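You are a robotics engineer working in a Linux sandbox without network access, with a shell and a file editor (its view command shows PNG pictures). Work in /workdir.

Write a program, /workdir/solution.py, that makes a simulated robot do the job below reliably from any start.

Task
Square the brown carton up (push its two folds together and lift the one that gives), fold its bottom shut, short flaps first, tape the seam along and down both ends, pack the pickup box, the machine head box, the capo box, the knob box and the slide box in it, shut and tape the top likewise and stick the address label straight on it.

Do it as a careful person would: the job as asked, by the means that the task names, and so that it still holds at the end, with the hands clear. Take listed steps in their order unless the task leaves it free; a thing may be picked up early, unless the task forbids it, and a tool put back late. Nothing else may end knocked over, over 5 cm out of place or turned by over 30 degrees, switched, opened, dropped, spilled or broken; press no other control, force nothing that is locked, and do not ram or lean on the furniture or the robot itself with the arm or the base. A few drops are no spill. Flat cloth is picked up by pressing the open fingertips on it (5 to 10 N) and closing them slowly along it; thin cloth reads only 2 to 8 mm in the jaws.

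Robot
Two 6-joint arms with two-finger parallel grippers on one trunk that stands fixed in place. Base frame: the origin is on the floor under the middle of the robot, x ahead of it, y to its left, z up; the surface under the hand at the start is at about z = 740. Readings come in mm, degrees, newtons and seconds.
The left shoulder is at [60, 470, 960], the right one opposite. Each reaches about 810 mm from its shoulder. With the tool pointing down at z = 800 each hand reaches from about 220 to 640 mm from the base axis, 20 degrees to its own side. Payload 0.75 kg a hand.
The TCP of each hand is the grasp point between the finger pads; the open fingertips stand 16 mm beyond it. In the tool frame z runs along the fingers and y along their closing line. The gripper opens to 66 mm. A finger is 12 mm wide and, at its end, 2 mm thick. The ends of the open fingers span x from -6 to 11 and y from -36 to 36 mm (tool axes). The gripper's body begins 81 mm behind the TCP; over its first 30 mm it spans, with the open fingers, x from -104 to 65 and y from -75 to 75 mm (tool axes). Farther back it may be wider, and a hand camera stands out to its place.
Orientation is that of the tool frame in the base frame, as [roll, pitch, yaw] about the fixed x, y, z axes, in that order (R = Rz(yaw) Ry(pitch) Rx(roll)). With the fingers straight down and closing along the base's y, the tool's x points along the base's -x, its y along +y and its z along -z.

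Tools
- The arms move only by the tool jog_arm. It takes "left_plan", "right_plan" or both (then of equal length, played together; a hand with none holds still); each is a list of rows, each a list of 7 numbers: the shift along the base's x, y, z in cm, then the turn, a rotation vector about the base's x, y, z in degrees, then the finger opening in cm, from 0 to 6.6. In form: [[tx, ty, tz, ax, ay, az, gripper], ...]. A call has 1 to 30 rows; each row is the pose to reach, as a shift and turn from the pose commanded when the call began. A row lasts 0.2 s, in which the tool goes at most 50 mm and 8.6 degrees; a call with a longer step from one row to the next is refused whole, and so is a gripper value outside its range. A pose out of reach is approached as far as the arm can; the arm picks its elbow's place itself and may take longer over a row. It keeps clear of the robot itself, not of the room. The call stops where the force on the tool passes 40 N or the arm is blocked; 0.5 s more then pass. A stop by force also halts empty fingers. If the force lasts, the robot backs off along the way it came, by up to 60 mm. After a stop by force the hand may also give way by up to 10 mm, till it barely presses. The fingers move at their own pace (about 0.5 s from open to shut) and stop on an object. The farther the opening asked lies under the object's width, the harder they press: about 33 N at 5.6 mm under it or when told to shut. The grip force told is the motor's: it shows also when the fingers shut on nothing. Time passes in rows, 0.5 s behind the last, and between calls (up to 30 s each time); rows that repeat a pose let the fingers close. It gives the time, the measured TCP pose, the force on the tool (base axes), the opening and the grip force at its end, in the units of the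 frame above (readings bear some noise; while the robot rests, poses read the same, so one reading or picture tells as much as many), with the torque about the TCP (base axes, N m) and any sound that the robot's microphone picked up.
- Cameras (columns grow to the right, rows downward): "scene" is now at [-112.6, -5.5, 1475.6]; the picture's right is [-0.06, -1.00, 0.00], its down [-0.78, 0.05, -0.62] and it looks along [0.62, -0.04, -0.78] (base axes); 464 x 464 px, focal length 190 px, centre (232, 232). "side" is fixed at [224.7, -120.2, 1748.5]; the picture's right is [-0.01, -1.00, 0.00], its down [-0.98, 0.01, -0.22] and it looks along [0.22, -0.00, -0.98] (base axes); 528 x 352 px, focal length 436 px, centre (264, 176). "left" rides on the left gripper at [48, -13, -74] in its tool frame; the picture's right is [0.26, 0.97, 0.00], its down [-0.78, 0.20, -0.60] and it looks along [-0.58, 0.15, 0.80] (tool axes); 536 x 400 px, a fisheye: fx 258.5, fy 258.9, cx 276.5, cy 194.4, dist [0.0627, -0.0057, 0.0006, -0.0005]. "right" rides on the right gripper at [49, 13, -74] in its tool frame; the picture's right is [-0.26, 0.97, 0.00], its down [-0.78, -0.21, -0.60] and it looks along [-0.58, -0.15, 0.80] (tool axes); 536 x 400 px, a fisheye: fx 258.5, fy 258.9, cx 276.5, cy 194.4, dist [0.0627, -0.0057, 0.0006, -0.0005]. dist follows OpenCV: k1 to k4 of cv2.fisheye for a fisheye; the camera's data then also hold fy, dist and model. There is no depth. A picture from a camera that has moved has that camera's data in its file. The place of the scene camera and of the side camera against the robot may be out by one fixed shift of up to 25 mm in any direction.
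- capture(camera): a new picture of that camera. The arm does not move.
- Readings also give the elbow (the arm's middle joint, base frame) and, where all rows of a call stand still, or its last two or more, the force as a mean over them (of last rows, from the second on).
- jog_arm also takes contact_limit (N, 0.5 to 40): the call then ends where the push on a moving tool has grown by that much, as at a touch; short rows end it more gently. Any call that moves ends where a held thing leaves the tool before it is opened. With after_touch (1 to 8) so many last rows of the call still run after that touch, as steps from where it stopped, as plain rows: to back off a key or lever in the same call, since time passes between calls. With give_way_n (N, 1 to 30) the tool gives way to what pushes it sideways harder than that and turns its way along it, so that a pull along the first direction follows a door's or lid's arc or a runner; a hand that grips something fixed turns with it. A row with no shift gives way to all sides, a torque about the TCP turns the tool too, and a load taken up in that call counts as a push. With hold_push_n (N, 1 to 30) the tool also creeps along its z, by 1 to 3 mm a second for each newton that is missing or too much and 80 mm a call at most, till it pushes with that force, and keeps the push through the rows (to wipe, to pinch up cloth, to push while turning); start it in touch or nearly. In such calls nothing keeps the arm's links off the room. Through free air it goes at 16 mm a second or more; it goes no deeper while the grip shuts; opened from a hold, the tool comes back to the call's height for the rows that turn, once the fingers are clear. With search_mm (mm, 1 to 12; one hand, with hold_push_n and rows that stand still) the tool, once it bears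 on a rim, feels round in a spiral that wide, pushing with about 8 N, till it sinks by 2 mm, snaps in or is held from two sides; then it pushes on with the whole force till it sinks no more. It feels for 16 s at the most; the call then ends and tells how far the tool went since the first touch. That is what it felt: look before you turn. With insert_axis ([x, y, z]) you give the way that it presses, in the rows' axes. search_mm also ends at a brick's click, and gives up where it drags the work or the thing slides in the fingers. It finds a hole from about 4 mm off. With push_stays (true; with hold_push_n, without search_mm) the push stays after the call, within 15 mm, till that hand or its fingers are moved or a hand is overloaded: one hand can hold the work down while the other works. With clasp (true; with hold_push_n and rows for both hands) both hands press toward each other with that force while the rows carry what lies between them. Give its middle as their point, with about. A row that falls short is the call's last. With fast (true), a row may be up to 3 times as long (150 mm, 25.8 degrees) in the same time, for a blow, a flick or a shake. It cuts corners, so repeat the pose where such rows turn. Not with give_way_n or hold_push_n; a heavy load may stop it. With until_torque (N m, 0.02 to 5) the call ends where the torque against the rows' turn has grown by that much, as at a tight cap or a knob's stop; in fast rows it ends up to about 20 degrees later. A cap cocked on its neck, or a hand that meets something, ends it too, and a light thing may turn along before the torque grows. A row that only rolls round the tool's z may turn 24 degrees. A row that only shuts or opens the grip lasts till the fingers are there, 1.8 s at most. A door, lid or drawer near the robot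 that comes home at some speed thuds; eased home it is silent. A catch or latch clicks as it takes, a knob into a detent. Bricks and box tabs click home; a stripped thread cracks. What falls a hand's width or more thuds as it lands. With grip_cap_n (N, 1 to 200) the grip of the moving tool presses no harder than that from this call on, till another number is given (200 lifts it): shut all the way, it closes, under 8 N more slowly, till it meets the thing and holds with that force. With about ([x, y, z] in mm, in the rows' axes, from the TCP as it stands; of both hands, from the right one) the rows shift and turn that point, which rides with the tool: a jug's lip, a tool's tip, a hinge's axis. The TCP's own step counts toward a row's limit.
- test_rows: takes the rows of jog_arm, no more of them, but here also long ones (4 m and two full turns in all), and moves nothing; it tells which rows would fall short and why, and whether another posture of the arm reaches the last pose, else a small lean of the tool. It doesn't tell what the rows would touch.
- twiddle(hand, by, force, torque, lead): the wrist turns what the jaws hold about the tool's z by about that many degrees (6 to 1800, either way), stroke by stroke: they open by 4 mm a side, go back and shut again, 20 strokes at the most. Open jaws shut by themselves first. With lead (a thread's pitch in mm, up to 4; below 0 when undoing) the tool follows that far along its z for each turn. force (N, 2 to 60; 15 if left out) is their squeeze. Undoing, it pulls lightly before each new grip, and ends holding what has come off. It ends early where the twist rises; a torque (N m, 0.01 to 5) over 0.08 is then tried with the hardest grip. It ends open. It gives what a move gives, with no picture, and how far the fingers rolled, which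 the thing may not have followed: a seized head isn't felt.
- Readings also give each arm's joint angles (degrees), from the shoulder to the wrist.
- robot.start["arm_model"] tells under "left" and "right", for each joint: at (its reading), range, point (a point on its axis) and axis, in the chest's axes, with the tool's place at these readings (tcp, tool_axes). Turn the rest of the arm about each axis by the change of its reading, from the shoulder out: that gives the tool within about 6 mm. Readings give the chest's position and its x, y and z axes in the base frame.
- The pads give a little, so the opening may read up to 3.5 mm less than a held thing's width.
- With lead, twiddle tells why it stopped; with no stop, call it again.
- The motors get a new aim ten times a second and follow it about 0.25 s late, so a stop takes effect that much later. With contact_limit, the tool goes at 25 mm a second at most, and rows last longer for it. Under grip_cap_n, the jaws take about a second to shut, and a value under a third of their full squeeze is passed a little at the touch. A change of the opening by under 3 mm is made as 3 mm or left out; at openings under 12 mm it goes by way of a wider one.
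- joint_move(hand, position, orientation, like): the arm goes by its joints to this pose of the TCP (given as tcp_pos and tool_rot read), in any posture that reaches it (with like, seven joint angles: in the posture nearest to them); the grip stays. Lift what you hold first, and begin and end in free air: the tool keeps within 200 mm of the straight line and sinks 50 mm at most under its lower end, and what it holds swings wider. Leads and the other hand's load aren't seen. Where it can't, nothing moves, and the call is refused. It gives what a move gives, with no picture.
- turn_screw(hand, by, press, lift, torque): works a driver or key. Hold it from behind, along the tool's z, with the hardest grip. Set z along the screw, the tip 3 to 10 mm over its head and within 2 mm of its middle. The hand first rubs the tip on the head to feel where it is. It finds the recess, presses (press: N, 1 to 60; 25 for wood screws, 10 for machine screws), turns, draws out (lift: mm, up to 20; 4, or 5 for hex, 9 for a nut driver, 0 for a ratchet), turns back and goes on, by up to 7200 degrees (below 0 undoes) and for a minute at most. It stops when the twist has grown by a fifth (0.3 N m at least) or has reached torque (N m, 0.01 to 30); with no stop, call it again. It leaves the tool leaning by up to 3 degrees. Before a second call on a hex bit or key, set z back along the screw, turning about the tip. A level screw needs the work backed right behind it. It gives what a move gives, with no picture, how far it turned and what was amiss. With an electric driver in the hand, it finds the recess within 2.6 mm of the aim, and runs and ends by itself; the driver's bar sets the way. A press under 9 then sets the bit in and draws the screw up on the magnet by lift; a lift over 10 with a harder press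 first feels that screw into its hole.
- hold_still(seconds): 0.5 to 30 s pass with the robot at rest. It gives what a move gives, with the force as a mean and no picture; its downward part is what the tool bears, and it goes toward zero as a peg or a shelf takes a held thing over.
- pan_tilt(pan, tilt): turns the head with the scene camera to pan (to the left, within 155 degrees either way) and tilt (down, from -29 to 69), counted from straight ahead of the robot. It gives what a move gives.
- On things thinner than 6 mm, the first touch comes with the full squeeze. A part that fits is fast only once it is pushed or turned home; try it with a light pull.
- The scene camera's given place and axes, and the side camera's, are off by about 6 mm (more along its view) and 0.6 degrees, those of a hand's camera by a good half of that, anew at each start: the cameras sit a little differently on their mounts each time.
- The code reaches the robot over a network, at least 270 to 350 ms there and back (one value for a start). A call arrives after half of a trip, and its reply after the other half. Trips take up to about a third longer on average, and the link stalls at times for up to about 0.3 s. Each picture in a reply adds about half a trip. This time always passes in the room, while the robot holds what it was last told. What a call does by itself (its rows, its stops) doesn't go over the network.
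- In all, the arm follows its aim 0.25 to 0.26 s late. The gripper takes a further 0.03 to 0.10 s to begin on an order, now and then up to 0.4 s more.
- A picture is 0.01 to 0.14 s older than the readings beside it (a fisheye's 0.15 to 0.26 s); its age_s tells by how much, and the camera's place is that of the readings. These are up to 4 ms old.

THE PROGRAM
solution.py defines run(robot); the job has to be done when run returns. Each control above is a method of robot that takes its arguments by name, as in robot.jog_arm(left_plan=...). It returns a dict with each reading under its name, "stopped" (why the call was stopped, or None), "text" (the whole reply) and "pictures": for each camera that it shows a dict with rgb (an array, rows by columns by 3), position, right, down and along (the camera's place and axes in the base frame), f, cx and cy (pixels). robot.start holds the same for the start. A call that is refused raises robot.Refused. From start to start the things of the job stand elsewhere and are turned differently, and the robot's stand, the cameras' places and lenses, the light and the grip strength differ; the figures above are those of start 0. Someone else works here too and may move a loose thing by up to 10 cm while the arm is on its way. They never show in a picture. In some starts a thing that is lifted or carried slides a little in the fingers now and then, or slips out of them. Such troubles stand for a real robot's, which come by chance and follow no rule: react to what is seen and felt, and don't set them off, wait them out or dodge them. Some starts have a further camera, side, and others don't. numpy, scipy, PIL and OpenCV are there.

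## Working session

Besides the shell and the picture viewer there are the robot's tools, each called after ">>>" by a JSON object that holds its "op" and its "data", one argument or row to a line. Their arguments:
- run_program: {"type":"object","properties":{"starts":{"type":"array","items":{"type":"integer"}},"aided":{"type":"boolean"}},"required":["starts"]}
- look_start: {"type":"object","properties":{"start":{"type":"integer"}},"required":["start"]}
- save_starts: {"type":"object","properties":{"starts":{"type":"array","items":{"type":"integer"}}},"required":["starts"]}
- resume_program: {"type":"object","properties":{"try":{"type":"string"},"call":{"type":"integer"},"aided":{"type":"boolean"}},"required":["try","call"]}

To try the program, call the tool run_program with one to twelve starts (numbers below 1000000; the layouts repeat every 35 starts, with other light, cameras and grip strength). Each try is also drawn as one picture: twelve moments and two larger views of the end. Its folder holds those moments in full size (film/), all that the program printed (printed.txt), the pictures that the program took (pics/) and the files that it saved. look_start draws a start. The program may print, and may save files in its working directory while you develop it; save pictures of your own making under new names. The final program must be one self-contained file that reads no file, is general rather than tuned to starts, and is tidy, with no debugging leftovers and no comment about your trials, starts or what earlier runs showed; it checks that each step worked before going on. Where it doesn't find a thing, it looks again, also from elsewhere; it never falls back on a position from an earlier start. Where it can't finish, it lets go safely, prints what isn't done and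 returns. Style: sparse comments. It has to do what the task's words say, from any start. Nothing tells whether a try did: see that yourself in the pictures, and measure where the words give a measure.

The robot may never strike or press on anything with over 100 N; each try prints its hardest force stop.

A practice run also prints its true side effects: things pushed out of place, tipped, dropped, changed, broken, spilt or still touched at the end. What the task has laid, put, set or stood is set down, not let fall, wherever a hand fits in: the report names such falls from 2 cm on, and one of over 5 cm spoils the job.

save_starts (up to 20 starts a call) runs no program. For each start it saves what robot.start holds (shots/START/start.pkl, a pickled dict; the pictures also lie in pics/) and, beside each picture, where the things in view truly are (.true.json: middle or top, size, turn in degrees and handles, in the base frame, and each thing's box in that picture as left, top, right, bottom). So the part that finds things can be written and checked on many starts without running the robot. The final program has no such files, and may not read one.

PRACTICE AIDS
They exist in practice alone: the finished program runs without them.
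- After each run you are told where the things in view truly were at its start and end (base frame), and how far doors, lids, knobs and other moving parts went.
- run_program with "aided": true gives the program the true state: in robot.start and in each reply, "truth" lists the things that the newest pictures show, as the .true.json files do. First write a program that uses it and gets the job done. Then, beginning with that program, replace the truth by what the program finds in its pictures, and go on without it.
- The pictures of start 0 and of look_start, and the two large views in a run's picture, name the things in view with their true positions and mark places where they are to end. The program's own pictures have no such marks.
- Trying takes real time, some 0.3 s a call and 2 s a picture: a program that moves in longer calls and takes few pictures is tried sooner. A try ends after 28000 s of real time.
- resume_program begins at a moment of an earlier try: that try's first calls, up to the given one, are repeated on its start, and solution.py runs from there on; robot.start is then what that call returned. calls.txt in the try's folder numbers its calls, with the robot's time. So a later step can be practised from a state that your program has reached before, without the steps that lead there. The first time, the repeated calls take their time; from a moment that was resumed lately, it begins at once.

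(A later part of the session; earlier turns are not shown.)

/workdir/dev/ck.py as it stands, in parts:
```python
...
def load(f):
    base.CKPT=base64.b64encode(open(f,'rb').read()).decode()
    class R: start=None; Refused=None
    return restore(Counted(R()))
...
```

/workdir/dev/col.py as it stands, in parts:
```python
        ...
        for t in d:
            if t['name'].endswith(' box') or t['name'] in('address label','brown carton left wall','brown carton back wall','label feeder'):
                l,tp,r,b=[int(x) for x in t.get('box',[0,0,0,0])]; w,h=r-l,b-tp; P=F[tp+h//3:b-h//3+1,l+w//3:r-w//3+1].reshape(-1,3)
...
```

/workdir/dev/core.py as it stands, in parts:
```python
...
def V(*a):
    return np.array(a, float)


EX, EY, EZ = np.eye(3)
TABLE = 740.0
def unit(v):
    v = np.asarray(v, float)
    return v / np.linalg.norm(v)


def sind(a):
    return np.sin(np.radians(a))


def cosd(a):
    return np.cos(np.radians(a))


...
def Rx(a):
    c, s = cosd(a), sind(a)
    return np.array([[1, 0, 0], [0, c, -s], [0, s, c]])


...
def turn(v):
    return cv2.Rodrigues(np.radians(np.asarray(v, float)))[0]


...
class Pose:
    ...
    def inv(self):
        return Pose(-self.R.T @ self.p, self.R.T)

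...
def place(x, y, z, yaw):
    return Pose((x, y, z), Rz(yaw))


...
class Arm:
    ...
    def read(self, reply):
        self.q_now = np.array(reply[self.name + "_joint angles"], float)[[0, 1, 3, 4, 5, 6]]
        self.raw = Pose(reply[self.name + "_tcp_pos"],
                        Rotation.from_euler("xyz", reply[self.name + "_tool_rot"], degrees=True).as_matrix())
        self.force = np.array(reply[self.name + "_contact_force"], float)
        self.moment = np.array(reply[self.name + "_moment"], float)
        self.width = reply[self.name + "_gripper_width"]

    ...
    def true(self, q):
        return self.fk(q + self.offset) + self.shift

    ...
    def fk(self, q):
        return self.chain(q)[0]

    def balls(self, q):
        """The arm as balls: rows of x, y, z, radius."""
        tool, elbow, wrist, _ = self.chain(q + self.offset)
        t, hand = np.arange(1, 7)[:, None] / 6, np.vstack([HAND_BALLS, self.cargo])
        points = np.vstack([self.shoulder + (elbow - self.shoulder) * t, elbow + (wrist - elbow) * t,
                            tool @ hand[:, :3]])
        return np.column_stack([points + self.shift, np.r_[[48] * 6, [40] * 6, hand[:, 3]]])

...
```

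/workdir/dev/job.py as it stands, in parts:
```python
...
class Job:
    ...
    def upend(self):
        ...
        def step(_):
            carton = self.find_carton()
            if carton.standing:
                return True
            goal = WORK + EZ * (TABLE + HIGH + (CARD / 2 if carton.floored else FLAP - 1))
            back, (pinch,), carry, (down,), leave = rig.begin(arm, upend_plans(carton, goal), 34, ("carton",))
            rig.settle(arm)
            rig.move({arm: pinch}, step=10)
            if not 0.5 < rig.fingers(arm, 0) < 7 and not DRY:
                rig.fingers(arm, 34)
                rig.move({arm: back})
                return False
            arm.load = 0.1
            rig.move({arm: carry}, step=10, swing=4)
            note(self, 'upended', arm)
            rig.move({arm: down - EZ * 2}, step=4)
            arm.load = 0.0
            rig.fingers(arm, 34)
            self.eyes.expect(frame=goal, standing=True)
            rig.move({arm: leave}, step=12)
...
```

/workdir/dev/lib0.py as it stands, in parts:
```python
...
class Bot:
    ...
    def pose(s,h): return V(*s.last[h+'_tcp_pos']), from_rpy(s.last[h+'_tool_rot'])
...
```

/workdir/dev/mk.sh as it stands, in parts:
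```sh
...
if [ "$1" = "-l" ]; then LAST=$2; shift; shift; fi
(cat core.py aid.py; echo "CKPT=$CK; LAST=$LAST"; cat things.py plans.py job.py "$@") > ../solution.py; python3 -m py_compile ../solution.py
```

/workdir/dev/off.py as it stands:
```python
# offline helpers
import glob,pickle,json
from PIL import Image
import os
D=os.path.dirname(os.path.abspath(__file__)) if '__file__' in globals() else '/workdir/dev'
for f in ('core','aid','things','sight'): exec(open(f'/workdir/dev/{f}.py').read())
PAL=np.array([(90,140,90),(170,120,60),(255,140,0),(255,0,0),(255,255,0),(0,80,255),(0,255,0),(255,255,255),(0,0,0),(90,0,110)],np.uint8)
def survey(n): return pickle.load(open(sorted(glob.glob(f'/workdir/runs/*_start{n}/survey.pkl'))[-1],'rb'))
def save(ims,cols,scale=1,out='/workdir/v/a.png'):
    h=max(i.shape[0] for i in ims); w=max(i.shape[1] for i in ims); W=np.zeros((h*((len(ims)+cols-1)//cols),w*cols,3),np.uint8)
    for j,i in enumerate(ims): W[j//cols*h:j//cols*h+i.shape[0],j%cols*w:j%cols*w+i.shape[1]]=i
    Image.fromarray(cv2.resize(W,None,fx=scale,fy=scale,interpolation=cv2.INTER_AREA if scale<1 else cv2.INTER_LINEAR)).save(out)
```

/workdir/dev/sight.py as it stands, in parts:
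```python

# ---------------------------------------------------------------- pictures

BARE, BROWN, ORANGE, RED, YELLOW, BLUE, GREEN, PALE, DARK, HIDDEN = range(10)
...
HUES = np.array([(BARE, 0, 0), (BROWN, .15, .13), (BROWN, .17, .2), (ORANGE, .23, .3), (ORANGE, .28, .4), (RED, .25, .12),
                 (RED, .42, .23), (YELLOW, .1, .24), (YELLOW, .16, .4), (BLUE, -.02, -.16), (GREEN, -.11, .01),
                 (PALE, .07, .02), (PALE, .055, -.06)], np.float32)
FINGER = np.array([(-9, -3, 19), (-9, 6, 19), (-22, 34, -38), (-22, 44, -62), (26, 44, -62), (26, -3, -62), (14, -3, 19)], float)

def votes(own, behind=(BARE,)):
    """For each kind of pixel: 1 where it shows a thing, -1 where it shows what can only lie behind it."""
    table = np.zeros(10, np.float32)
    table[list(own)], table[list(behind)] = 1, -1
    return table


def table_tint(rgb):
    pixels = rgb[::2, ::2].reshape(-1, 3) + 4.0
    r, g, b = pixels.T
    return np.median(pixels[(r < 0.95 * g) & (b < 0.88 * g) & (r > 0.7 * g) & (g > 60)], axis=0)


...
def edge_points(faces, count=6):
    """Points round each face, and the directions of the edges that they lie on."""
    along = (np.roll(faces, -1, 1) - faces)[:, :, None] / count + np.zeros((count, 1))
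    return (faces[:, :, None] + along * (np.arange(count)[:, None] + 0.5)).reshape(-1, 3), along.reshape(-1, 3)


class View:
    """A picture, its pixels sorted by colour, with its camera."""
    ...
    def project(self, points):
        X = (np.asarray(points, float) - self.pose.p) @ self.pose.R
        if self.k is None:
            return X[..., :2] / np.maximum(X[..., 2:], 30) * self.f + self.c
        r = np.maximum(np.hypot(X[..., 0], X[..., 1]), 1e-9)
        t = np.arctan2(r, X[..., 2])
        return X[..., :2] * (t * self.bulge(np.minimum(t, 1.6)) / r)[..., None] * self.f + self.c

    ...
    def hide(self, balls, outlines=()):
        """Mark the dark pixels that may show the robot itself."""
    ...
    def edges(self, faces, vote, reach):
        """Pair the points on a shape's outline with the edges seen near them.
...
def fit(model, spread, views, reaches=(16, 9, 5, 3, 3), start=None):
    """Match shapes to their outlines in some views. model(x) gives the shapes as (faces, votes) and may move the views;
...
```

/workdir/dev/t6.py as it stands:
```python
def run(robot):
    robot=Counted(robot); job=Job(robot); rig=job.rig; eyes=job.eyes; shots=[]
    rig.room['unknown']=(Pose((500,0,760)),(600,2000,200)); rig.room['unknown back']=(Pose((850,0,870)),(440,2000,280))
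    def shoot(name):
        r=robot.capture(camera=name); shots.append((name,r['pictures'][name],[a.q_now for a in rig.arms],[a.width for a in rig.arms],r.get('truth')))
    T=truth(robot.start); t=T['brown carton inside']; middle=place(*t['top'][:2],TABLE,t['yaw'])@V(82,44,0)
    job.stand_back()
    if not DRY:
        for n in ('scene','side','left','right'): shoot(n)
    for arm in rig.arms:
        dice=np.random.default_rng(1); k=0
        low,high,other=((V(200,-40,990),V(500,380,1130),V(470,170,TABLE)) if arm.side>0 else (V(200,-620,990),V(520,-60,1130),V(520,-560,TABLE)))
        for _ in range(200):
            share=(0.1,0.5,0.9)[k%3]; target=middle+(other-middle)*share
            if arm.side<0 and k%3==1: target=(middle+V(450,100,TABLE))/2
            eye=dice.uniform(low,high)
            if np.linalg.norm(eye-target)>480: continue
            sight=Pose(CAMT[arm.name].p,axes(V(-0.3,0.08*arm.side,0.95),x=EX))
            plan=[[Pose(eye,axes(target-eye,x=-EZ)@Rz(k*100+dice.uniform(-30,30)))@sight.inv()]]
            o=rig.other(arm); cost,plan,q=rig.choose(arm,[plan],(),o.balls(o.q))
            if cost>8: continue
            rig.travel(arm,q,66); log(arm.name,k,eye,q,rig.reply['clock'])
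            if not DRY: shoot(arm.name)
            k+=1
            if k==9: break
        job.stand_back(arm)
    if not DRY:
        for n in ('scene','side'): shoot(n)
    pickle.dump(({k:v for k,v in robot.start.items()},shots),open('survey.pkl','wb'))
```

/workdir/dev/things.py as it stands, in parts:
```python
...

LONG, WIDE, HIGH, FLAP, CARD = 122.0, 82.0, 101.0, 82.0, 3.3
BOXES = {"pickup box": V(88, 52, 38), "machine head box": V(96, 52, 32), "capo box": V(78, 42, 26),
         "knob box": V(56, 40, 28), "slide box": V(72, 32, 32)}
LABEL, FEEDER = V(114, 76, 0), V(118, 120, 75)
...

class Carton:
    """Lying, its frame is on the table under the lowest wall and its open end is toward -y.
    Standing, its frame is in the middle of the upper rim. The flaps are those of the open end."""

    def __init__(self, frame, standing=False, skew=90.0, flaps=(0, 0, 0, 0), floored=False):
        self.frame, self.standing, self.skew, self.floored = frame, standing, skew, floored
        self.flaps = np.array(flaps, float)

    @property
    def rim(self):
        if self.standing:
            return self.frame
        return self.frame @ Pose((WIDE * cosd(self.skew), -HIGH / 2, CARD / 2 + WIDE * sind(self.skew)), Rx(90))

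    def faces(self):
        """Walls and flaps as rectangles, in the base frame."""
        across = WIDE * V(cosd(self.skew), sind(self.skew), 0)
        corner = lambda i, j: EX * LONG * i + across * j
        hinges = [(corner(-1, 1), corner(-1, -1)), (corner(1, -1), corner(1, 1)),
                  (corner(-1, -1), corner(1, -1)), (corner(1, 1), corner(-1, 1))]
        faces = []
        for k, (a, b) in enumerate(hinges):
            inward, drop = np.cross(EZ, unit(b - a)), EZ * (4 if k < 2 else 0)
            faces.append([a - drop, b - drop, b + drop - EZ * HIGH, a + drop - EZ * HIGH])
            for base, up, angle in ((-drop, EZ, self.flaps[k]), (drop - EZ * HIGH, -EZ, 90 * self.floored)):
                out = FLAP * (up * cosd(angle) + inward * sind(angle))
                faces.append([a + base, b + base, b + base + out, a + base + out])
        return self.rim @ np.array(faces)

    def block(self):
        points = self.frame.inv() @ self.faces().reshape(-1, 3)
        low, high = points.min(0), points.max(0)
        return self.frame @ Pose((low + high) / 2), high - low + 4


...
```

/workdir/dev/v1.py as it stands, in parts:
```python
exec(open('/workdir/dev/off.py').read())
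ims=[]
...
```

View /workdir/v/a.png

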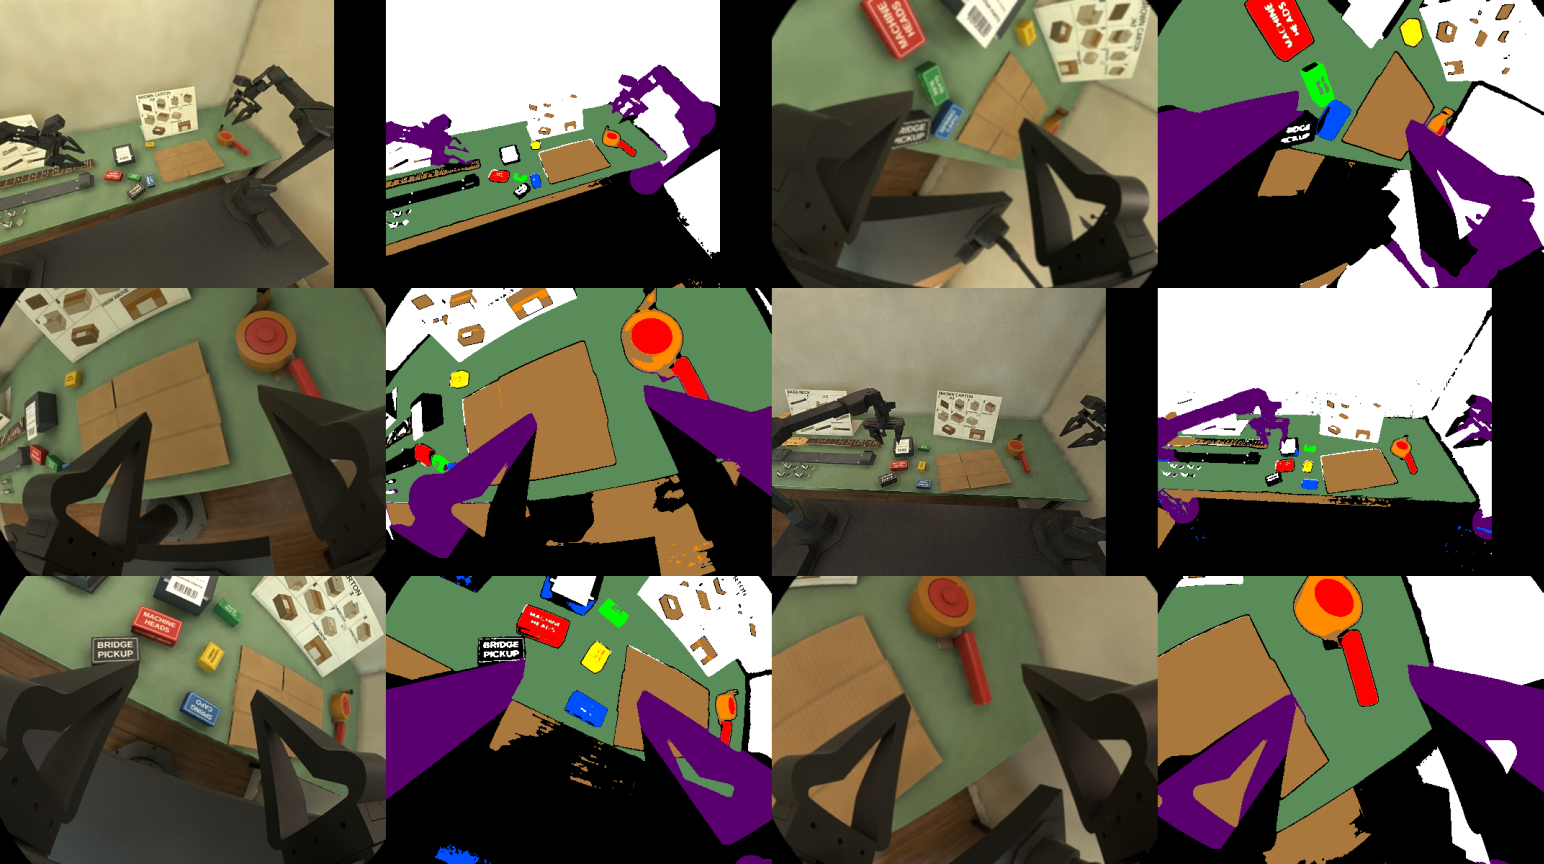

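```bash
cd /workdir/dev; python3 - <<'E'
s=open('sight.py').read()
s=s.replace("(BLUE, -.02, -.16)","(BLUE, -.03, -.2)").replace("(PALE, .055, -.06)]","(PALE, .055, -.06), (PALE, .04, -.1)]")
s=s.replace("[(-9, -3, 19), (-9, 6, 19), (-22, 34, -38), (-22, 44, -62), (26, 44, -62), (26, -3, -62), (14, -3, 19)]","[(-9, -2, 19), (-9, 6, 19), (-30, 40, -45), (-40, -12, -80), (26, 44, -75), (26, -6, -75), (14, 4, 19)]")
open('sight.py','w').write(s)
s=open('things.py').read()
s=s.replace('''class Carton:''','''def cuboid(size):
    ring = np.array([(1, 1, 1), (1, -1, 1), (-1, -1, 1), (-1, 1, 1)])
    return np.array([np.roll(ring, k, 1) * side for k in range(3) for side in (1, -1)]) * np.divide(size, 2)


def drum(centre, radius, height):
    stave = cuboid((2 * radius, 0.4 * radius, height))[:4]
    return np.vstack([place(*centre, yaw) @ stave for yaw in np.arange(8) * 22.5])


class Carton:''',1)
s=s.replace('''    def block(self):''','''    def skin(self):
        faces = self.faces()
        normal = np.cross(faces[:, 1] - faces[:, 0], faces[:, 2] - faces[:, 1])[:, None]
        normal *= CARD / 2 / np.linalg.norm(normal, axis=2, keepdims=True)
        return np.vstack([faces + normal, faces - normal])

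    def block(self):''')
open('things.py','w').write(s)
E
cat > v2.py <<'E'
exec(open('/workdir/dev/off.py').read())
import sys
CV=votes([BROWN],(BARE,PALE))
BV={'pickup box':DARK,'machine head box':RED,'capo box':BLUE,'knob box':YELLOW,'slide box':GREEN}
def nudge(x): return Pose(x[:3],turn(x[3:6]))
def shifted(p,x): return p@place(x[0],x[1],0,x[2])
for n in map(int,sys.argv[1:]):
    start,shots=survey(n); arms={h:Arm(h,start) for h in('left','right')}; T={}; views=[]
    for name,pic,qs,ws,tr in shots[:-2]:
        T.update({t['name']:t for t in tr}); v=View(name,pic,table_tint(start['pictures'][name]['rgb'])); v.rgb=pic['rgb']; v.q=dict(zip(arms,qs))
        B=np.vstack([a.balls(q)[:11 if a.name==name else None] for a,q in zip(arms.values(),qs)])
        O=[a.fk(q)@((FINGER+EY*w/2)*V(1,s,1)) for a,q,w in zip(arms.values(),qs,ws) if a.name==name for s in(1,-1)]
        v.hide(B,O); views.append(v)
    def seat(x):
        M={k:nudge(x[6*i:6*i+6]) for i,k in enumerate(('scene','side','left','right'))}
        for i,a in enumerate(arms.values()): a.offset,a.shift=x[24+9*i:30+9*i],x[30+9*i:33+9*i]
        for v in views:
            v.pose=v.given@M[v.name]
            if v.name in arms: a=arms[v.name]; v.pose=a.true(v.q[v.name])@a.fk(v.q[v.name]).inv()@v.pose
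    SP=np.r_[[12,12,12,.5,.5,.5]*2,[2,2,2,.25,.25,.25]*2,[.7,.7,.7,2,2,2,4,4,4]*2]
    t=T['brown carton inside']; F=place(*t['top'][:2],TABLE,t['yaw'])@Pose((0,44,0)); F0=F@place(12,-10,0,3)
    flat=Carton(Pose(),skew=3.3).skin()
    def m1(x): seat(x); return [(shifted(F0,x[42:])@flat,CV)]
    t0=time.time(); x,g,b=fit(m1,np.r_[SP,20,20,5],views,(50,35,20,10,5)); print(n,'stage1',round(g),round(b),round(time.time()-t0,1))
    things=[(F,flat,CV)]+[(place(*T[k]['centre'],T[k]['yaw']),cuboid(BOXES[k]),votes([BV[k]])) for k in BOXES]+[(place(*T['address label']['centre'],T['address label']['yaw']+90),cuboid(LABEL)[:1],votes([PALE],(BARE,DARK)))]
    def m2(x):
        seat(x); return [(shifted(p,x[42+3*i:])@(f*(1+x[63+3*i:66+3*i]/np.maximum(np.ptp(f.reshape(-1,3),axis=0),1))+(EZ*x[65+3*i]*(1 if i==6 else 0.5 if i else 0))),vv) for i,(p,f,vv) in enumerate(things)]
    t0=time.time(); x,g,b=fit(m2,np.r_[SP,[20,20,5]*7,[float(os.environ.get('S',0.001))]*21],views,(12,7,4,3,3),np.r_[x[:42],np.zeros(42)]); print('  stage2',round(g),round(b),round(time.time()-t0,1))
    print('  mounts',x[:24].reshape(4,6).tolist() and x[:24]); print('  arms',x[24:42])
    print('  things',*[p.R@V(*d[:2],0)+EZ*d[2] for (p,_,_),d in zip(things,x[42:63].reshape(-1,3))])
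    if 'S' in os.environ: print('  sizes',*x[63:].reshape(-1,3))
    R=[]
    for v in views:
        r=[]
        for f,vv in m2(x):
            e=v.edges(f,vv,4)
            if e and len(e[0]): r+=list(((v.project(edge_points(f)[0][e[0]])-e[2])*e[1]).sum(1))
        R.append(np.median(np.abs(r)) if r else 0)
    print('  res',np.array(R))
    pickle.dump(x,open(f'/tmp/cal{n}.pkl','wb'))
E
python3 v2.py 17 8; S=3 python3 v2.py 1 13 24 26 29 | grep 'sizes\|stage2'
```

```text
17 stage1 1526 158 0.6
  stage2 3491 356 1.7
  mounts [-15.2  -8.4   3.   -0.2   0.1  -0.5 -22.9  -1.  -21.7   0.7   0.4  -0.1   1.3   0.6  -5.9   0.1   0.2   0.2  -0.1  -1.8  -6.7   0.5  -0.2  -0.1]
  arms [-0.1 -0.2 -0.5 -0.3 -0.3 -0.6 -1.4  1.5 -4.7 -0.7 -0.  -0.8  2.3 -0.9  2.3 -3.1 -5.2  0.6]
  things [ 7.4 -0.7  0.3] [ 4.1  1.6 -0.2] [4.3 2.1 0.4] [4.8 1.3 0.1] [7.5 0.9 0.4] [4.2 2.1 0.1] [3.7 2.8 0.3]
  res [0.3 0.5 0.3 0.6 0.3 0.3 0.3 0.4 0.4 0.3 0.5 0.3 0.4 0.5 0.5 0.4 0.6 0.8 0.6 0.4 0.7 0.8]
8 stage1 1546 214 0.7
  stage2 3361 302 1.6
  mounts [  1.2 -10.  -17.4  -0.3   0.6  -0.3  -3.2   1.2 -10.6   0.9   0.6   0.3   1.6  -0.2   1.2  -0.3  -0.4  -0.3   6.1  -1.1   1.    0.1  -0.1  -0.2]
  arms [-0.5  0.2  0.1  2.  -1.8 -1.6 -0.5  8.2  4.9  0.4  0.9 -0.2 -0.8 -0.9 -0.4 -0.  -9.3  9.6]
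  things [ 3.3 -1.   0.3] [ 2.3  4.3 -0.6] [3.3 3.7 0.5] [ 2.   3.  -0.4] [ 2.9  2.6 -0.2] [3.1 3.6 0.9] [ 3.9  3.1 -0.1]
  res [0.3 0.4 0.4 0.4 0.7 0.8 0.3 0.6 0.3 0.4 0.5 0.4 0.3 0.4 0.7 1.  0.3 0.5 1.7 0.9 0.5 1. ]
  stage2 3658 345 1.7
  sizes [-10.2  -1.3   2.1] [-0.3 -0.6 -5.9] [ 0.   0.6 -2.2] [-0.4  0.  -0.7] [ 0.1 -0.2 -0.5] [-0.2 -0.6 -3.4] [ 1.2  1.8 -0.4]
  stage2 3489 515 1.7
  sizes [-10.   -1.6  -2.1] [-1.1 -3.1 -5.1] [ 0.2  0.2 -1.4] [-1.4 -1.   0.1] [ 0.1 -0.  -0.9] [ 0.3 -0.1 -4.7] [ 0.8  1.5 -0.7]
  stage2 3068 250 1.6
  sizes [-5.5 -1.9  0.7] [-1.2 -0.5 -4.5] [-0.1  0.5 -1.4] [-0.3 -0.3 -1.4] [-0.2 -0.1 -0.2] [-0.5 -0.2 -3.8] [ 0.4  0.5 -0.4]
  stage2 3649 179 1.7
  sizes [-10.3  -1.5   0.8] [-2.4 -0.7 -3.8] [-0.2  0.5 -0.5] [-0.4 -0.1 -0.7] [-0.2  0.5 -0.4] [ 0.2 -0.3 -3.9] [ 1.5  1.3 -0.3]
  stage2 3741 258 1.7
  sizes [-10.4  -2.1   0.6] [-0.8 -1.  -4.3] [-0.3  0.1 -0.7] [ 0.2 -0.7 -1.9] [ 0.1  0.3 -1.2] [-0.1 -0.6 -2.6] [ 2.   1.7 -0.8]
```

```bash
cd /workdir/dev; python3 - <<'E'
s=open('things.py').read()
s=s.replace("LONG, WIDE, HIGH, FLAP, CARD = 122.0, 82.0, 101.0, 82.0, 3.3","LONG, WIDE, HIGH, FLAP, CARD = 122.0, 82.0, 101.0, 81.0, 3.3\nINNER = V(120, 80)")
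s=s.replace("Pose((WIDE * cosd(self.skew), -HIGH / 2, CARD / 2 + WIDE * sind(self.skew)), Rx(90))","Pose((INNER[1] * cosd(self.skew), -HIGH / 2, CARD + INNER[1] * sind(self.skew)), Rx(90))")
s=s.replace("across = WIDE * V(","across = INNER[1] * V(").replace("EX * LONG * i + across","EX * INNER[0] * i + across")
s=s.replace("""            faces.append([a - drop, b - drop,""","""            a, b = a - inward * CARD / 2, b - inward * CARD / 2
            faces.append([a - drop, b - drop,""")
open('things.py','w').write(s)
s=open('job.py').read(); s=s.replace("else FLAP - 1))","else FLAP))"); open('job.py','w').write(s)
s=open('v2.py').read()
s=s.replace("skew=3.3","skew=2")
s+='''
    E=[]
    for v in views[2:]:
        P0=v.pose; S=m2(x); tool=arms[v.name].true(v.q[v.name]); 
        def m3(y): v.pose=P0@nudge(y); return S
        y,g,b=fit(m3,V(5,5,5,1,1,1),[v],(5,3,3)); pt=v.pose@(P0.inv()@(P0.p+(P0.p[2]-760)/-tool.R[2,2]*tool.R[:,2])); 
        c=min((f.mean((0,1)) for f,_ in S),key=lambda c:np.linalg.norm(v.project(c)-V(270,110))); E.append(np.linalg.norm(v.pose@(P0.inv()@c)-c)); v.pose=P0
    print('  err',np.array(E))
'''
open('v2.py','w').write(s)
E
S=3 python3 v2.py 17 8 1 | grep 'sizes\|stage2\|res\|err'; python3 v2.py 17 8 1 13 24 26 29 | grep -v 'res\|stage1'
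```

```text
  stage2 3302 119 1.9
  sizes [-4.5  0.7  1.8] [-1.  -3.2 -3.2] [0.6 0.2 0.7] [-0.2 -0.3 -0.1] [-1.1 -0.9  1.6] [-1.1 -0.3 -0.4] [3.  1.5 1. ]
  res [0.3 0.4 0.3 0.3 0.2 0.2 0.3 0.3 0.3 0.3 0.3 0.3 0.3 0.3 0.3 0.3 0.3 0.5 0.3 0.3 0.3 0.4]
  err [0.7 0.2 0.8 0.4 1.4 0.3 0.4 1.1 0.8 0.3 0.6 2.2 0.9 1.1 0.3 0.8 1.3 1.1 1.  0.7]
  stage2 3044 185 1.8
  sizes [-3.7 -0.1  0.9] [-3.2 -1.  -2.8] [ 0.   0.2 -0.6] [-0.7 -1.1 -0. ] [ 0.1 -0.2 -0.3] [-0.4  0.8 -4.5] [ 0.9  0.7 -1.2]
  res [0.3 0.3 0.3 0.3 0.4 0.4 0.3 0.5 0.3 0.3 0.4 0.3 0.3 0.4 0.2 0.5 0.2 0.2 1.  0.3 0.3 0.3]
  err [0.5 1.1 0.4 1.  0.4 0.6 0.5 0.9 0.7 1.  0.3 1.  0.5 2.7 2.7 0.8 1.9 0.9 0.3 1.1]
  stage2 3316 274 1.8
  sizes [-3.7  0.6  2.7] [-0.7 -1.  -5. ] [-0.2  0.3 -1.4] [-0.7 -0.4 -0.2] [ 0.1 -0.5  0.1] [-0.5 -1.  -2.1] [1.  1.7 0.1]
  res [0.3 0.4 0.3 0.3 0.2 0.2 0.4 0.3 0.3 0.3 0.3 0.3 0.2 0.3 0.3 0.3 0.3 0.9 0.3 0.4 0.5 0.4]
  err [0.3 3.1 0.4 0.1 0.7 0.6 0.5 0.3 0.6 0.9 0.9 0.7 1.5 1.  0.7 2.3 1.6 1.1 0.9 1.9]
  stage2 3270 207 1.9
  mounts [-10.5  -6.4  11.3  -0.2  -0.3  -0.3 -14.6  -7.9 -12.6   0.2  -0.    0.    1.2   0.6  -6.    0.1   0.3   0.2  -1.2  -1.8  -6.6   0.3  -0.1  -0. ]
  arms [-0.1  0.2 -0.6 -0.3 -0.3 -0.6 -1.6  0.5 -2.5 -0.7 -0.3 -0.5  2.5 -0.8  2.4 -2.4 -2.1 -3.9]
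  things [4.7 0.4 0.1] [ 2.7  1.3 -0.1] [2.8 0.9 0.2] [ 3.2  1.4 -0.1] [3.4 1.8 0.2] [2.6 1.4 0. ] [1.9 1.5 0.2]
  err [0.7 0.8 1.5 0.2 0.7 0.5 1.  0.5 1.5 0.3 1.  3.2 1.2 3.  0.4 2.6 0.8 0.8 1.5 4.7]
  stage2 3058 217 1.7
  mounts [ 8.4 -6.2 -7.7 -0.2  0.2 -0.1  2.2 -8.   1.1  0.4  0.4  0.4  1.4  0.   1.1 -0.4 -0.4 -0.3  4.5 -0.9  1.   0.1 -0.1 -0.2]
  arms [-0.6  0.7  0.   2.  -1.7 -1.7 -0.8  3.7  7.4  0.2  0.6  0.1 -0.8 -0.9 -0.7 -0.1 -2.   7.1]
  things [ 2.4 -1.1  0.4] [ 1.9  1.1 -0.3] [2.5 0.8 0.5] [ 1.7  0.5 -0.1] [ 2.1  0.2 -0.1] [0.9 1.4 0.8] [3.  0.2 0. ]
  err [2.4 0.5 0.9 1.  0.8 0.4 0.7 2.  0.8 1.8 1.6 2.8 1.6 2.  1.1 0.8 2.7 1.5 0.6 2.5]
  stage2 3344 376 1.8
  mounts [ -7.7 -15.2   2.7   0.2  -0.3  -0.4  -8.1  -7.   -8.    0.2  -0.2  -0.2  -1.7   0.4  -4.3  -0.4  -0.1  -0.1   6.2  -0.9  -0.2   0.1   0.1   0.1]
  arms [ 1.3  0.4  0.7 -4.3 -2.   0.9 -1.4 -1.   3.1 -0.3  0.5 -0.7  0.7  1.6  2.6 -0.6 -0.5  0.7]
  things [-1.1  0.7 -0.5] [-1.7  2.5 -0.2] [-2.1  2.  -0.2] [-2.6  3.  -0.1] [-2.1  2.7 -0. ] [-1.9  1.8 -0.6] [-2.4  2.  -0.5]
  err [1.  1.8 0.2 1.3 1.4 0.4 0.7 1.2 0.9 1.1 2.1 2.9 3.2 2.2 1.5 2.9 2.4 1.5 2.  4.9]
  stage2 3160 418 1.7
  mounts [ 0.8 -9.9 -6.2  0.  -0.1  0.7  1.6 -9.6 -6.5  0.3  0.5 -0.3  4.  -0.4 -4.   0.1 -0.  -0.2  1.   1.8 -3.4 -0.1 -0.2 -0.1]
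  arms [-0.6  0.3 -0.6  2.5  2.6  2.9  3.3  2.9  1.3  1.5  0.7 -0.2 -4.1  0.4 -0.4 -2.6 -2.1  3.2]
  things [-4.5 -1.4 -0.1] [-7.6 -1.1 -0.1] [-6.9 -0.3  0.6] [-6.4 -0.8  0.3] [-5.6 -1.2  0.3] [-5.6 -0.5 -0.4] [-6.4 -0.1 -0.6]
  err [ 1.6  1.5  1.   1.1 10.8  0.3  0.6  2.4  1.1  1.1  2.6  2.4  3.1  1.1  0.8  1.3  2.1  1.   1.4  1.7]
  stage2 2716 317 1.8
  mounts [ 14.5  -8.6 -18.4   0.    0.3   0.5  13.5  -3.6  -2.3  -0.3  -0.6   0.3  -1.9  -1.4  -1.7   0.2   0.    0.2   0.2  -0.6   6.    0.    0.1   0.1]
  arms [ 1.4  0.7 -0.5 -5.5 -0.3 -3.8 -4.  -2.7 -1.   0.2 -0.5 -0.  -1.2  3.   2.6  3.5  4.4 -4.5]
  things [0.5 3.9 0.2] [-0.3  4.4  0.4] [-0.4  4.6  0. ] [-1.3  4.6  0.2] [-0.1  4.6 -0.3] [-1.8  4.1  0.9] [-0.4  3.8 -0.4]
  err [2.3 5.3 0.8 0.6 0.8 1.7 1.8 0.8 2.  0.6 0.6 2.1 0.5 2.6 2.5 4.1 1.4 3.4 0.8 4.1]
  stage2 3371 153 1.9
  mounts [ 1.8  4.1 -8.4 -0.1  0.3  0.1 -9.8  3.  -8.7 -0.4  0.  -0.   4.5  0.4 -1.3 -0.1  0.1  0.1  4.6 -2.1  5.8  0.5 -0.2 -0.2]
  arms [-0.7  0.1  0.2  2.2  0.2 -2.9 -1.   1.   1.  -1.2  0.1  0.3  3.3  0.9  1.2  3.4 -2.3  6. ]
  things [-2.6 -1.3  0. ] [-4.4 -0.4 -0.1] [-3.6 -0.6  0.1] [-3.7 -0.9  0.1] [-3.7 -0.8  0. ] [-4.3 -0.6  0. ] [-3.7 -0.8  0. ]
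  err [1.1 0.9 0.5 0.6 0.3 1.3 0.6 2.5 0.7 1.2 2.8 0.2 0.6 2.4 0.8 0.3 3.  1.2 0.6 2. ]
  stage2 3372 276 1.8
  mounts [ 3.1 -8.8 -6.   0.2  0.2  0.5  6.3 -8.6 -3.6 -0.2  0.4  0.3 -5.9 -2.3  3.8  0.  -0.2 -0.1  0.7 -4.  -0.8 -0.   0.   0. ]
  arms [ 0.7  0.5 -0.9 -1.2 -0.2  2.4 -6.3  1.3  0.2 -0.6  0.1  0.4  1.1  2.7  3.4  6.  -0.3  4.5]
  things [-4.1 -0.2 -0.1] [-3.3  0.3 -0.5] [-3.2 -1.  -0. ] [-3.4 -0.2 -0. ] [-2.7  0.6 -0.1] [-4.4 -1.3 -0.4] [-2.7 -1.1 -0.1]
  err [1.9 5.  0.4 0.4 0.4 0.5 0.7 0.3 0.2 0.1 0.5 1.7 1.7 2.2 1.7 2.6 2.1 0.7 1.9 1.8]
```

```bash
cd /workdir/dev; python3 - <<'E'
s=open('things.py').read()
s=s.replace("""                faces.append([a + base, b + base, b + base + out, a + base + out])""","""                c, d = a + base + unit(b - a) * 3, b + base - unit(b - a) * 3
                faces.append([c, d, d + out, c + out])""")
open('things.py','w').write(s)
E
cat > v3.py <<'E'
exec(open('/workdir/dev/off.py').read())
views=[]
for n in range(35):
    start=pickle.load(open(f'/workdir/shots/{n}/start.pkl','rb'))
    for h in('left','right'):
        p=start['pictures'][h]; v=View(h,p,table_tint(p['rgb'])); a=Arm(h,start); v.given=v.pose=a.raw.inv()@v.given; v.w=a.width; v.rgb=p['rgb']; views.append(v)
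print(views[0].given.p,views[1].given.p,views[2].given.p,views[0].w)
ims=[]
for h in('left','right'):
    m=np.mean([v.kind==DARK for v in views if v.name==h],0); v=[v for v in views if v.name==h][8]
    im=cv2.resize(v.rgb[90:260,130:420],None,fx=2.6,fy=2.6,interpolation=cv2.INTER_CUBIC); im=np.clip((im/255.)**0.6*255,0,255).astype(np.uint8); im2=cv2.resize(np.dstack([m*255]*3).astype(np.uint8)[90:260,130:420],None,fx=2.6,fy=2.6)
    for s in(1,-1):
        for P,c in (((-6,33,16),(255,0,0)),((6,33,16),(0,255,0)),((-6,35,16),(0,0,255)),((-6,33,-15),(255,0,255)),((11,33,-15),(0,255,255)),((-6,45,-15),(255,255,0))):
            q=(v.project(V(*P)*V(1,s,1))-V(130,90)+.5)*2.6
            for i in(im,im2): cv2.circle(i,tuple(q.astype(int).tolist()),3,c,-1)
    ims+=[im,im2]
save(ims,2); pickle.dump(views,open('/tmp/fv.pkl','wb'))
E
python3 v3.py
```

```text
[ 48.8 -13.5 -74.4] [ 50.7  13.5 -72.8] [ 49.1 -12.9 -74.3] 66.1
```

View /workdir/v/a.png

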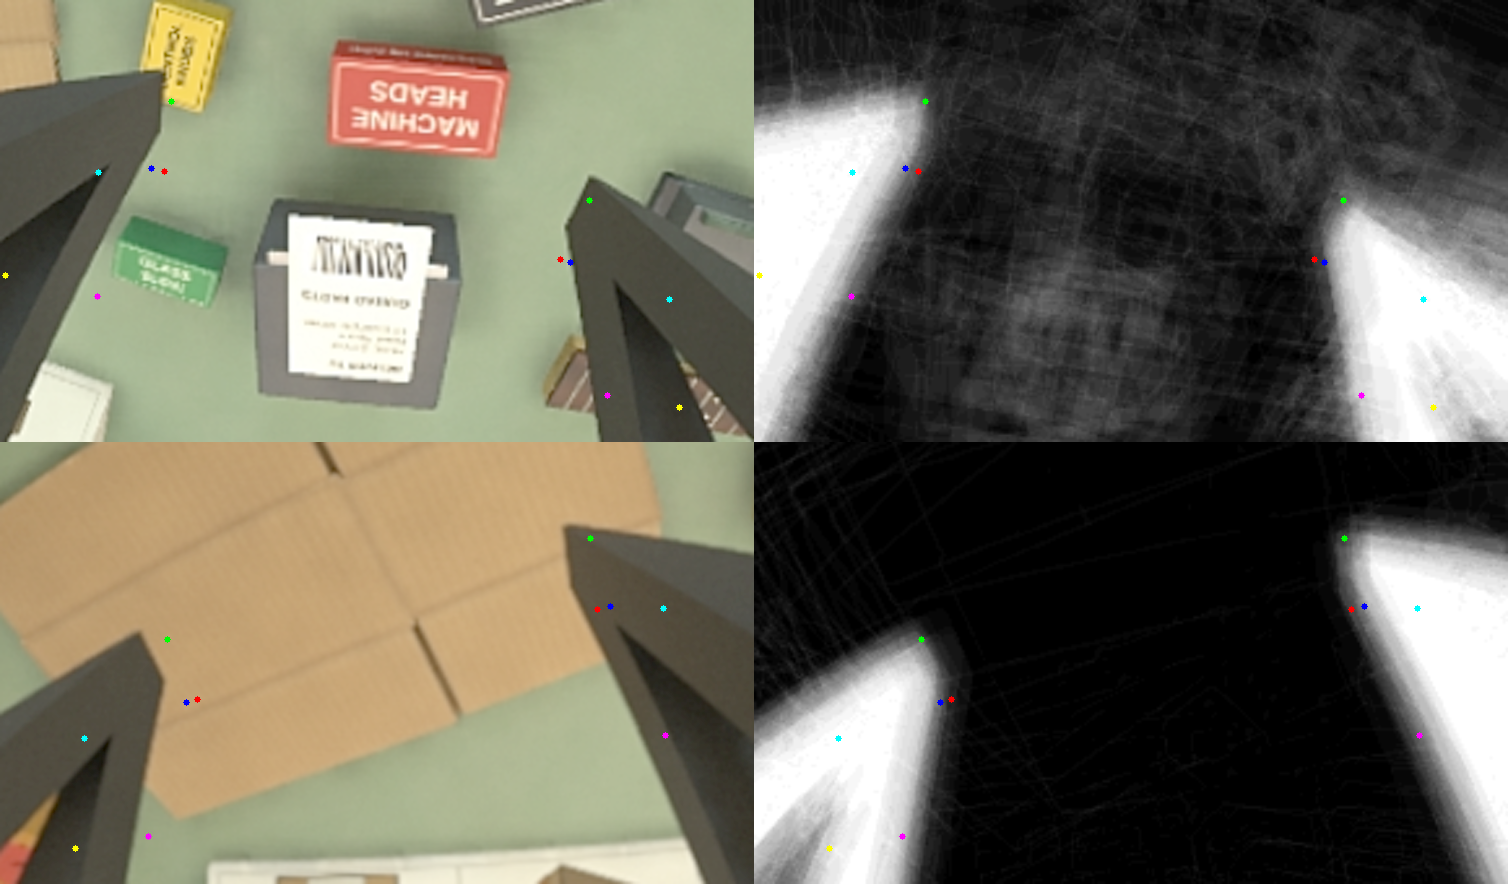

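```bash
cd /workdir/dev; cat > v4.py <<'E'
exec(open('/workdir/dev/off.py').read())
views=[]
for n in range(35):
    start=pickle.load(open(f'/workdir/shots/{n}/start.pkl','rb'))
    for h in('left','right'):
        p=start['pictures'][h]; v=View(h,p,table_tint(p['rgb'])); a=Arm(h,start); v.given=v.pose=a.raw.inv()@v.given; views.append(v)
Q=np.array([(-3,33,16),(7,33,16),(14,50,-16),(-5,33,-16)],float)
FV=votes([DARK,HIDDEN],(BARE,BROWN,ORANGE,RED,YELLOW,BLUE,GREEN,PALE))
two=lambda Q: np.array([Q,Q*V(1,-1,1)])
X=np.zeros((70,6))
for it in range(6):
    G=[]
    for i,v in enumerate(views):
        def m(x): v.pose=v.given@Pose(x[:3],turn(x[3:])); return [(two(Q),FV)]
        X[i],g,b=fit(m,V(3.5,3.5,3.5,.25,.25,.25),[v],(25,14,7,4,3) if it==0 else (5,3),X[i]); G.append((g,b))
    ok=np.array(G)[:,0]>np.median(np.array(G)[:,0])*0.7
    D=np.array([v.pose.p-v.given.p for v in views]); mean=D[ok].mean(0); 
    x,g,b=fit(lambda x:[(two(Q+x.reshape(4,3)),FV)],np.array([(3,1,.01),(3,1,.01),(5,8,.01),(5,1,.01)]).ravel(),[v for v,o in zip(views,ok) if o],(8,5,3)); Q=Q+x.reshape(4,3)
    print(it,ok.sum(),np.median(G,0),'mean',mean,D[ok][::2].mean(0),'sd',D[ok].std(0),X[ok].std(0),Q.ravel())
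    if it<5: Q[:,0]-=mean[0]
print(X[[16,17,34,35,2,3,26,27,48,49,52,53,58,59]])
E
python3 v4.py
```

```text
0 68 [26.7 22.1] mean [-0.5  0.2 -0.7] [-0.9 -0.7 -0.7] sd [2.6 2.2 3. ] [2.3 2.2 3.3 0.  0.  0.1] [ -2.2  32.9  16.    7.8  33.2  16.   13.8  49.1 -16.  -12.4  35.4 -16. ]
1 67 [33.2 18.4] mean [-0.3  0.2 -0.6] [-0.2 -0.4 -1.1] sd [2.5 2.3 3.1] [2.3 2.1 3.3 0.  0.  0.2] [ -1.7  32.9  16.    8.4  33.2  16.   14.4  48.8 -16.  -12.1  35.5 -16. ]
2 68 [33.5 19.4] mean [ 0.   0.1 -0.5] [-0.3 -0.7 -0.5] sd [2.6 2.3 3.1] [2.3 2.2 3.3 0.1 0.  0.2] [ -1.5  33.   16.    8.6  33.2  16.   14.7  48.6 -16.  -12.   35.6 -16. ]
3 66 [33.6 19.4] mean [-0.1  0.2 -0.4] [-0.8 -0.6 -0. ] sd [2.5 2.3 3.1] [2.3 2.1 3.3 0.  0.  0.2] [ -1.5  33.   16.    8.6  33.2  16.   14.6  48.6 -16.  -12.1  35.6 -16. ]
4 67 [33.7 19. ] mean [-0.   0.2 -0.5] [ 0.  -0.3 -1. ] sd [2.5 2.3 3.1] [2.3 2.1 3.3 0.  0.  0.2] [ -1.5  33.   16.    8.7  33.2  16.   14.7  48.5 -16.  -12.2  35.7 -16. ]
5 66 [33.3 19.2] mean [ 0.   0.2 -0.4] [-0.7 -0.6  0. ] sd [2.5 2.3 3.1] [2.3 2.1 3.3 0.1 0.  0.2] [ -1.4  32.9  16.    8.7  33.2  16.   14.8  48.5 -16.  -12.2  35.7 -16. ]
[[ 1.2  2.   0.1 -0.   0.  -0.2]
 [ 3.7 -0.6 -0.3 -0.  -0.  -0.1]
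 [ 2.   0.6 -5.2  0.   0.   0. ]
 [-3.2 -1.7 -5.9  0.  -0.1  0. ]
 [-1.1  0.8 -2.5  0.   0.  -0.3]
 [ 4.3 -1.   0.8  0.  -0.   0. ]
 [ 3.5 -0.3 -3.8  0.   0.1 -0.3]
 [-1.2  1.8 -2.8 -0.  -0.  -0. ]
 [-2.3 -2.3  0.2 -0.  -0.   0.1]
 [-0.6 -0.7  4.8  0.1 -0.   0.2]
 [ 5.1 -0.  -0.3 -0.   0.1  0.1]
 [ 5.4  0.6  4.1  0.1  0.   0. ]
 [-5.9 -1.8  4.   0.  -0.1 -0. ]
 [-1.  -4.7 -2.2  0.   0.   0.1]]
```

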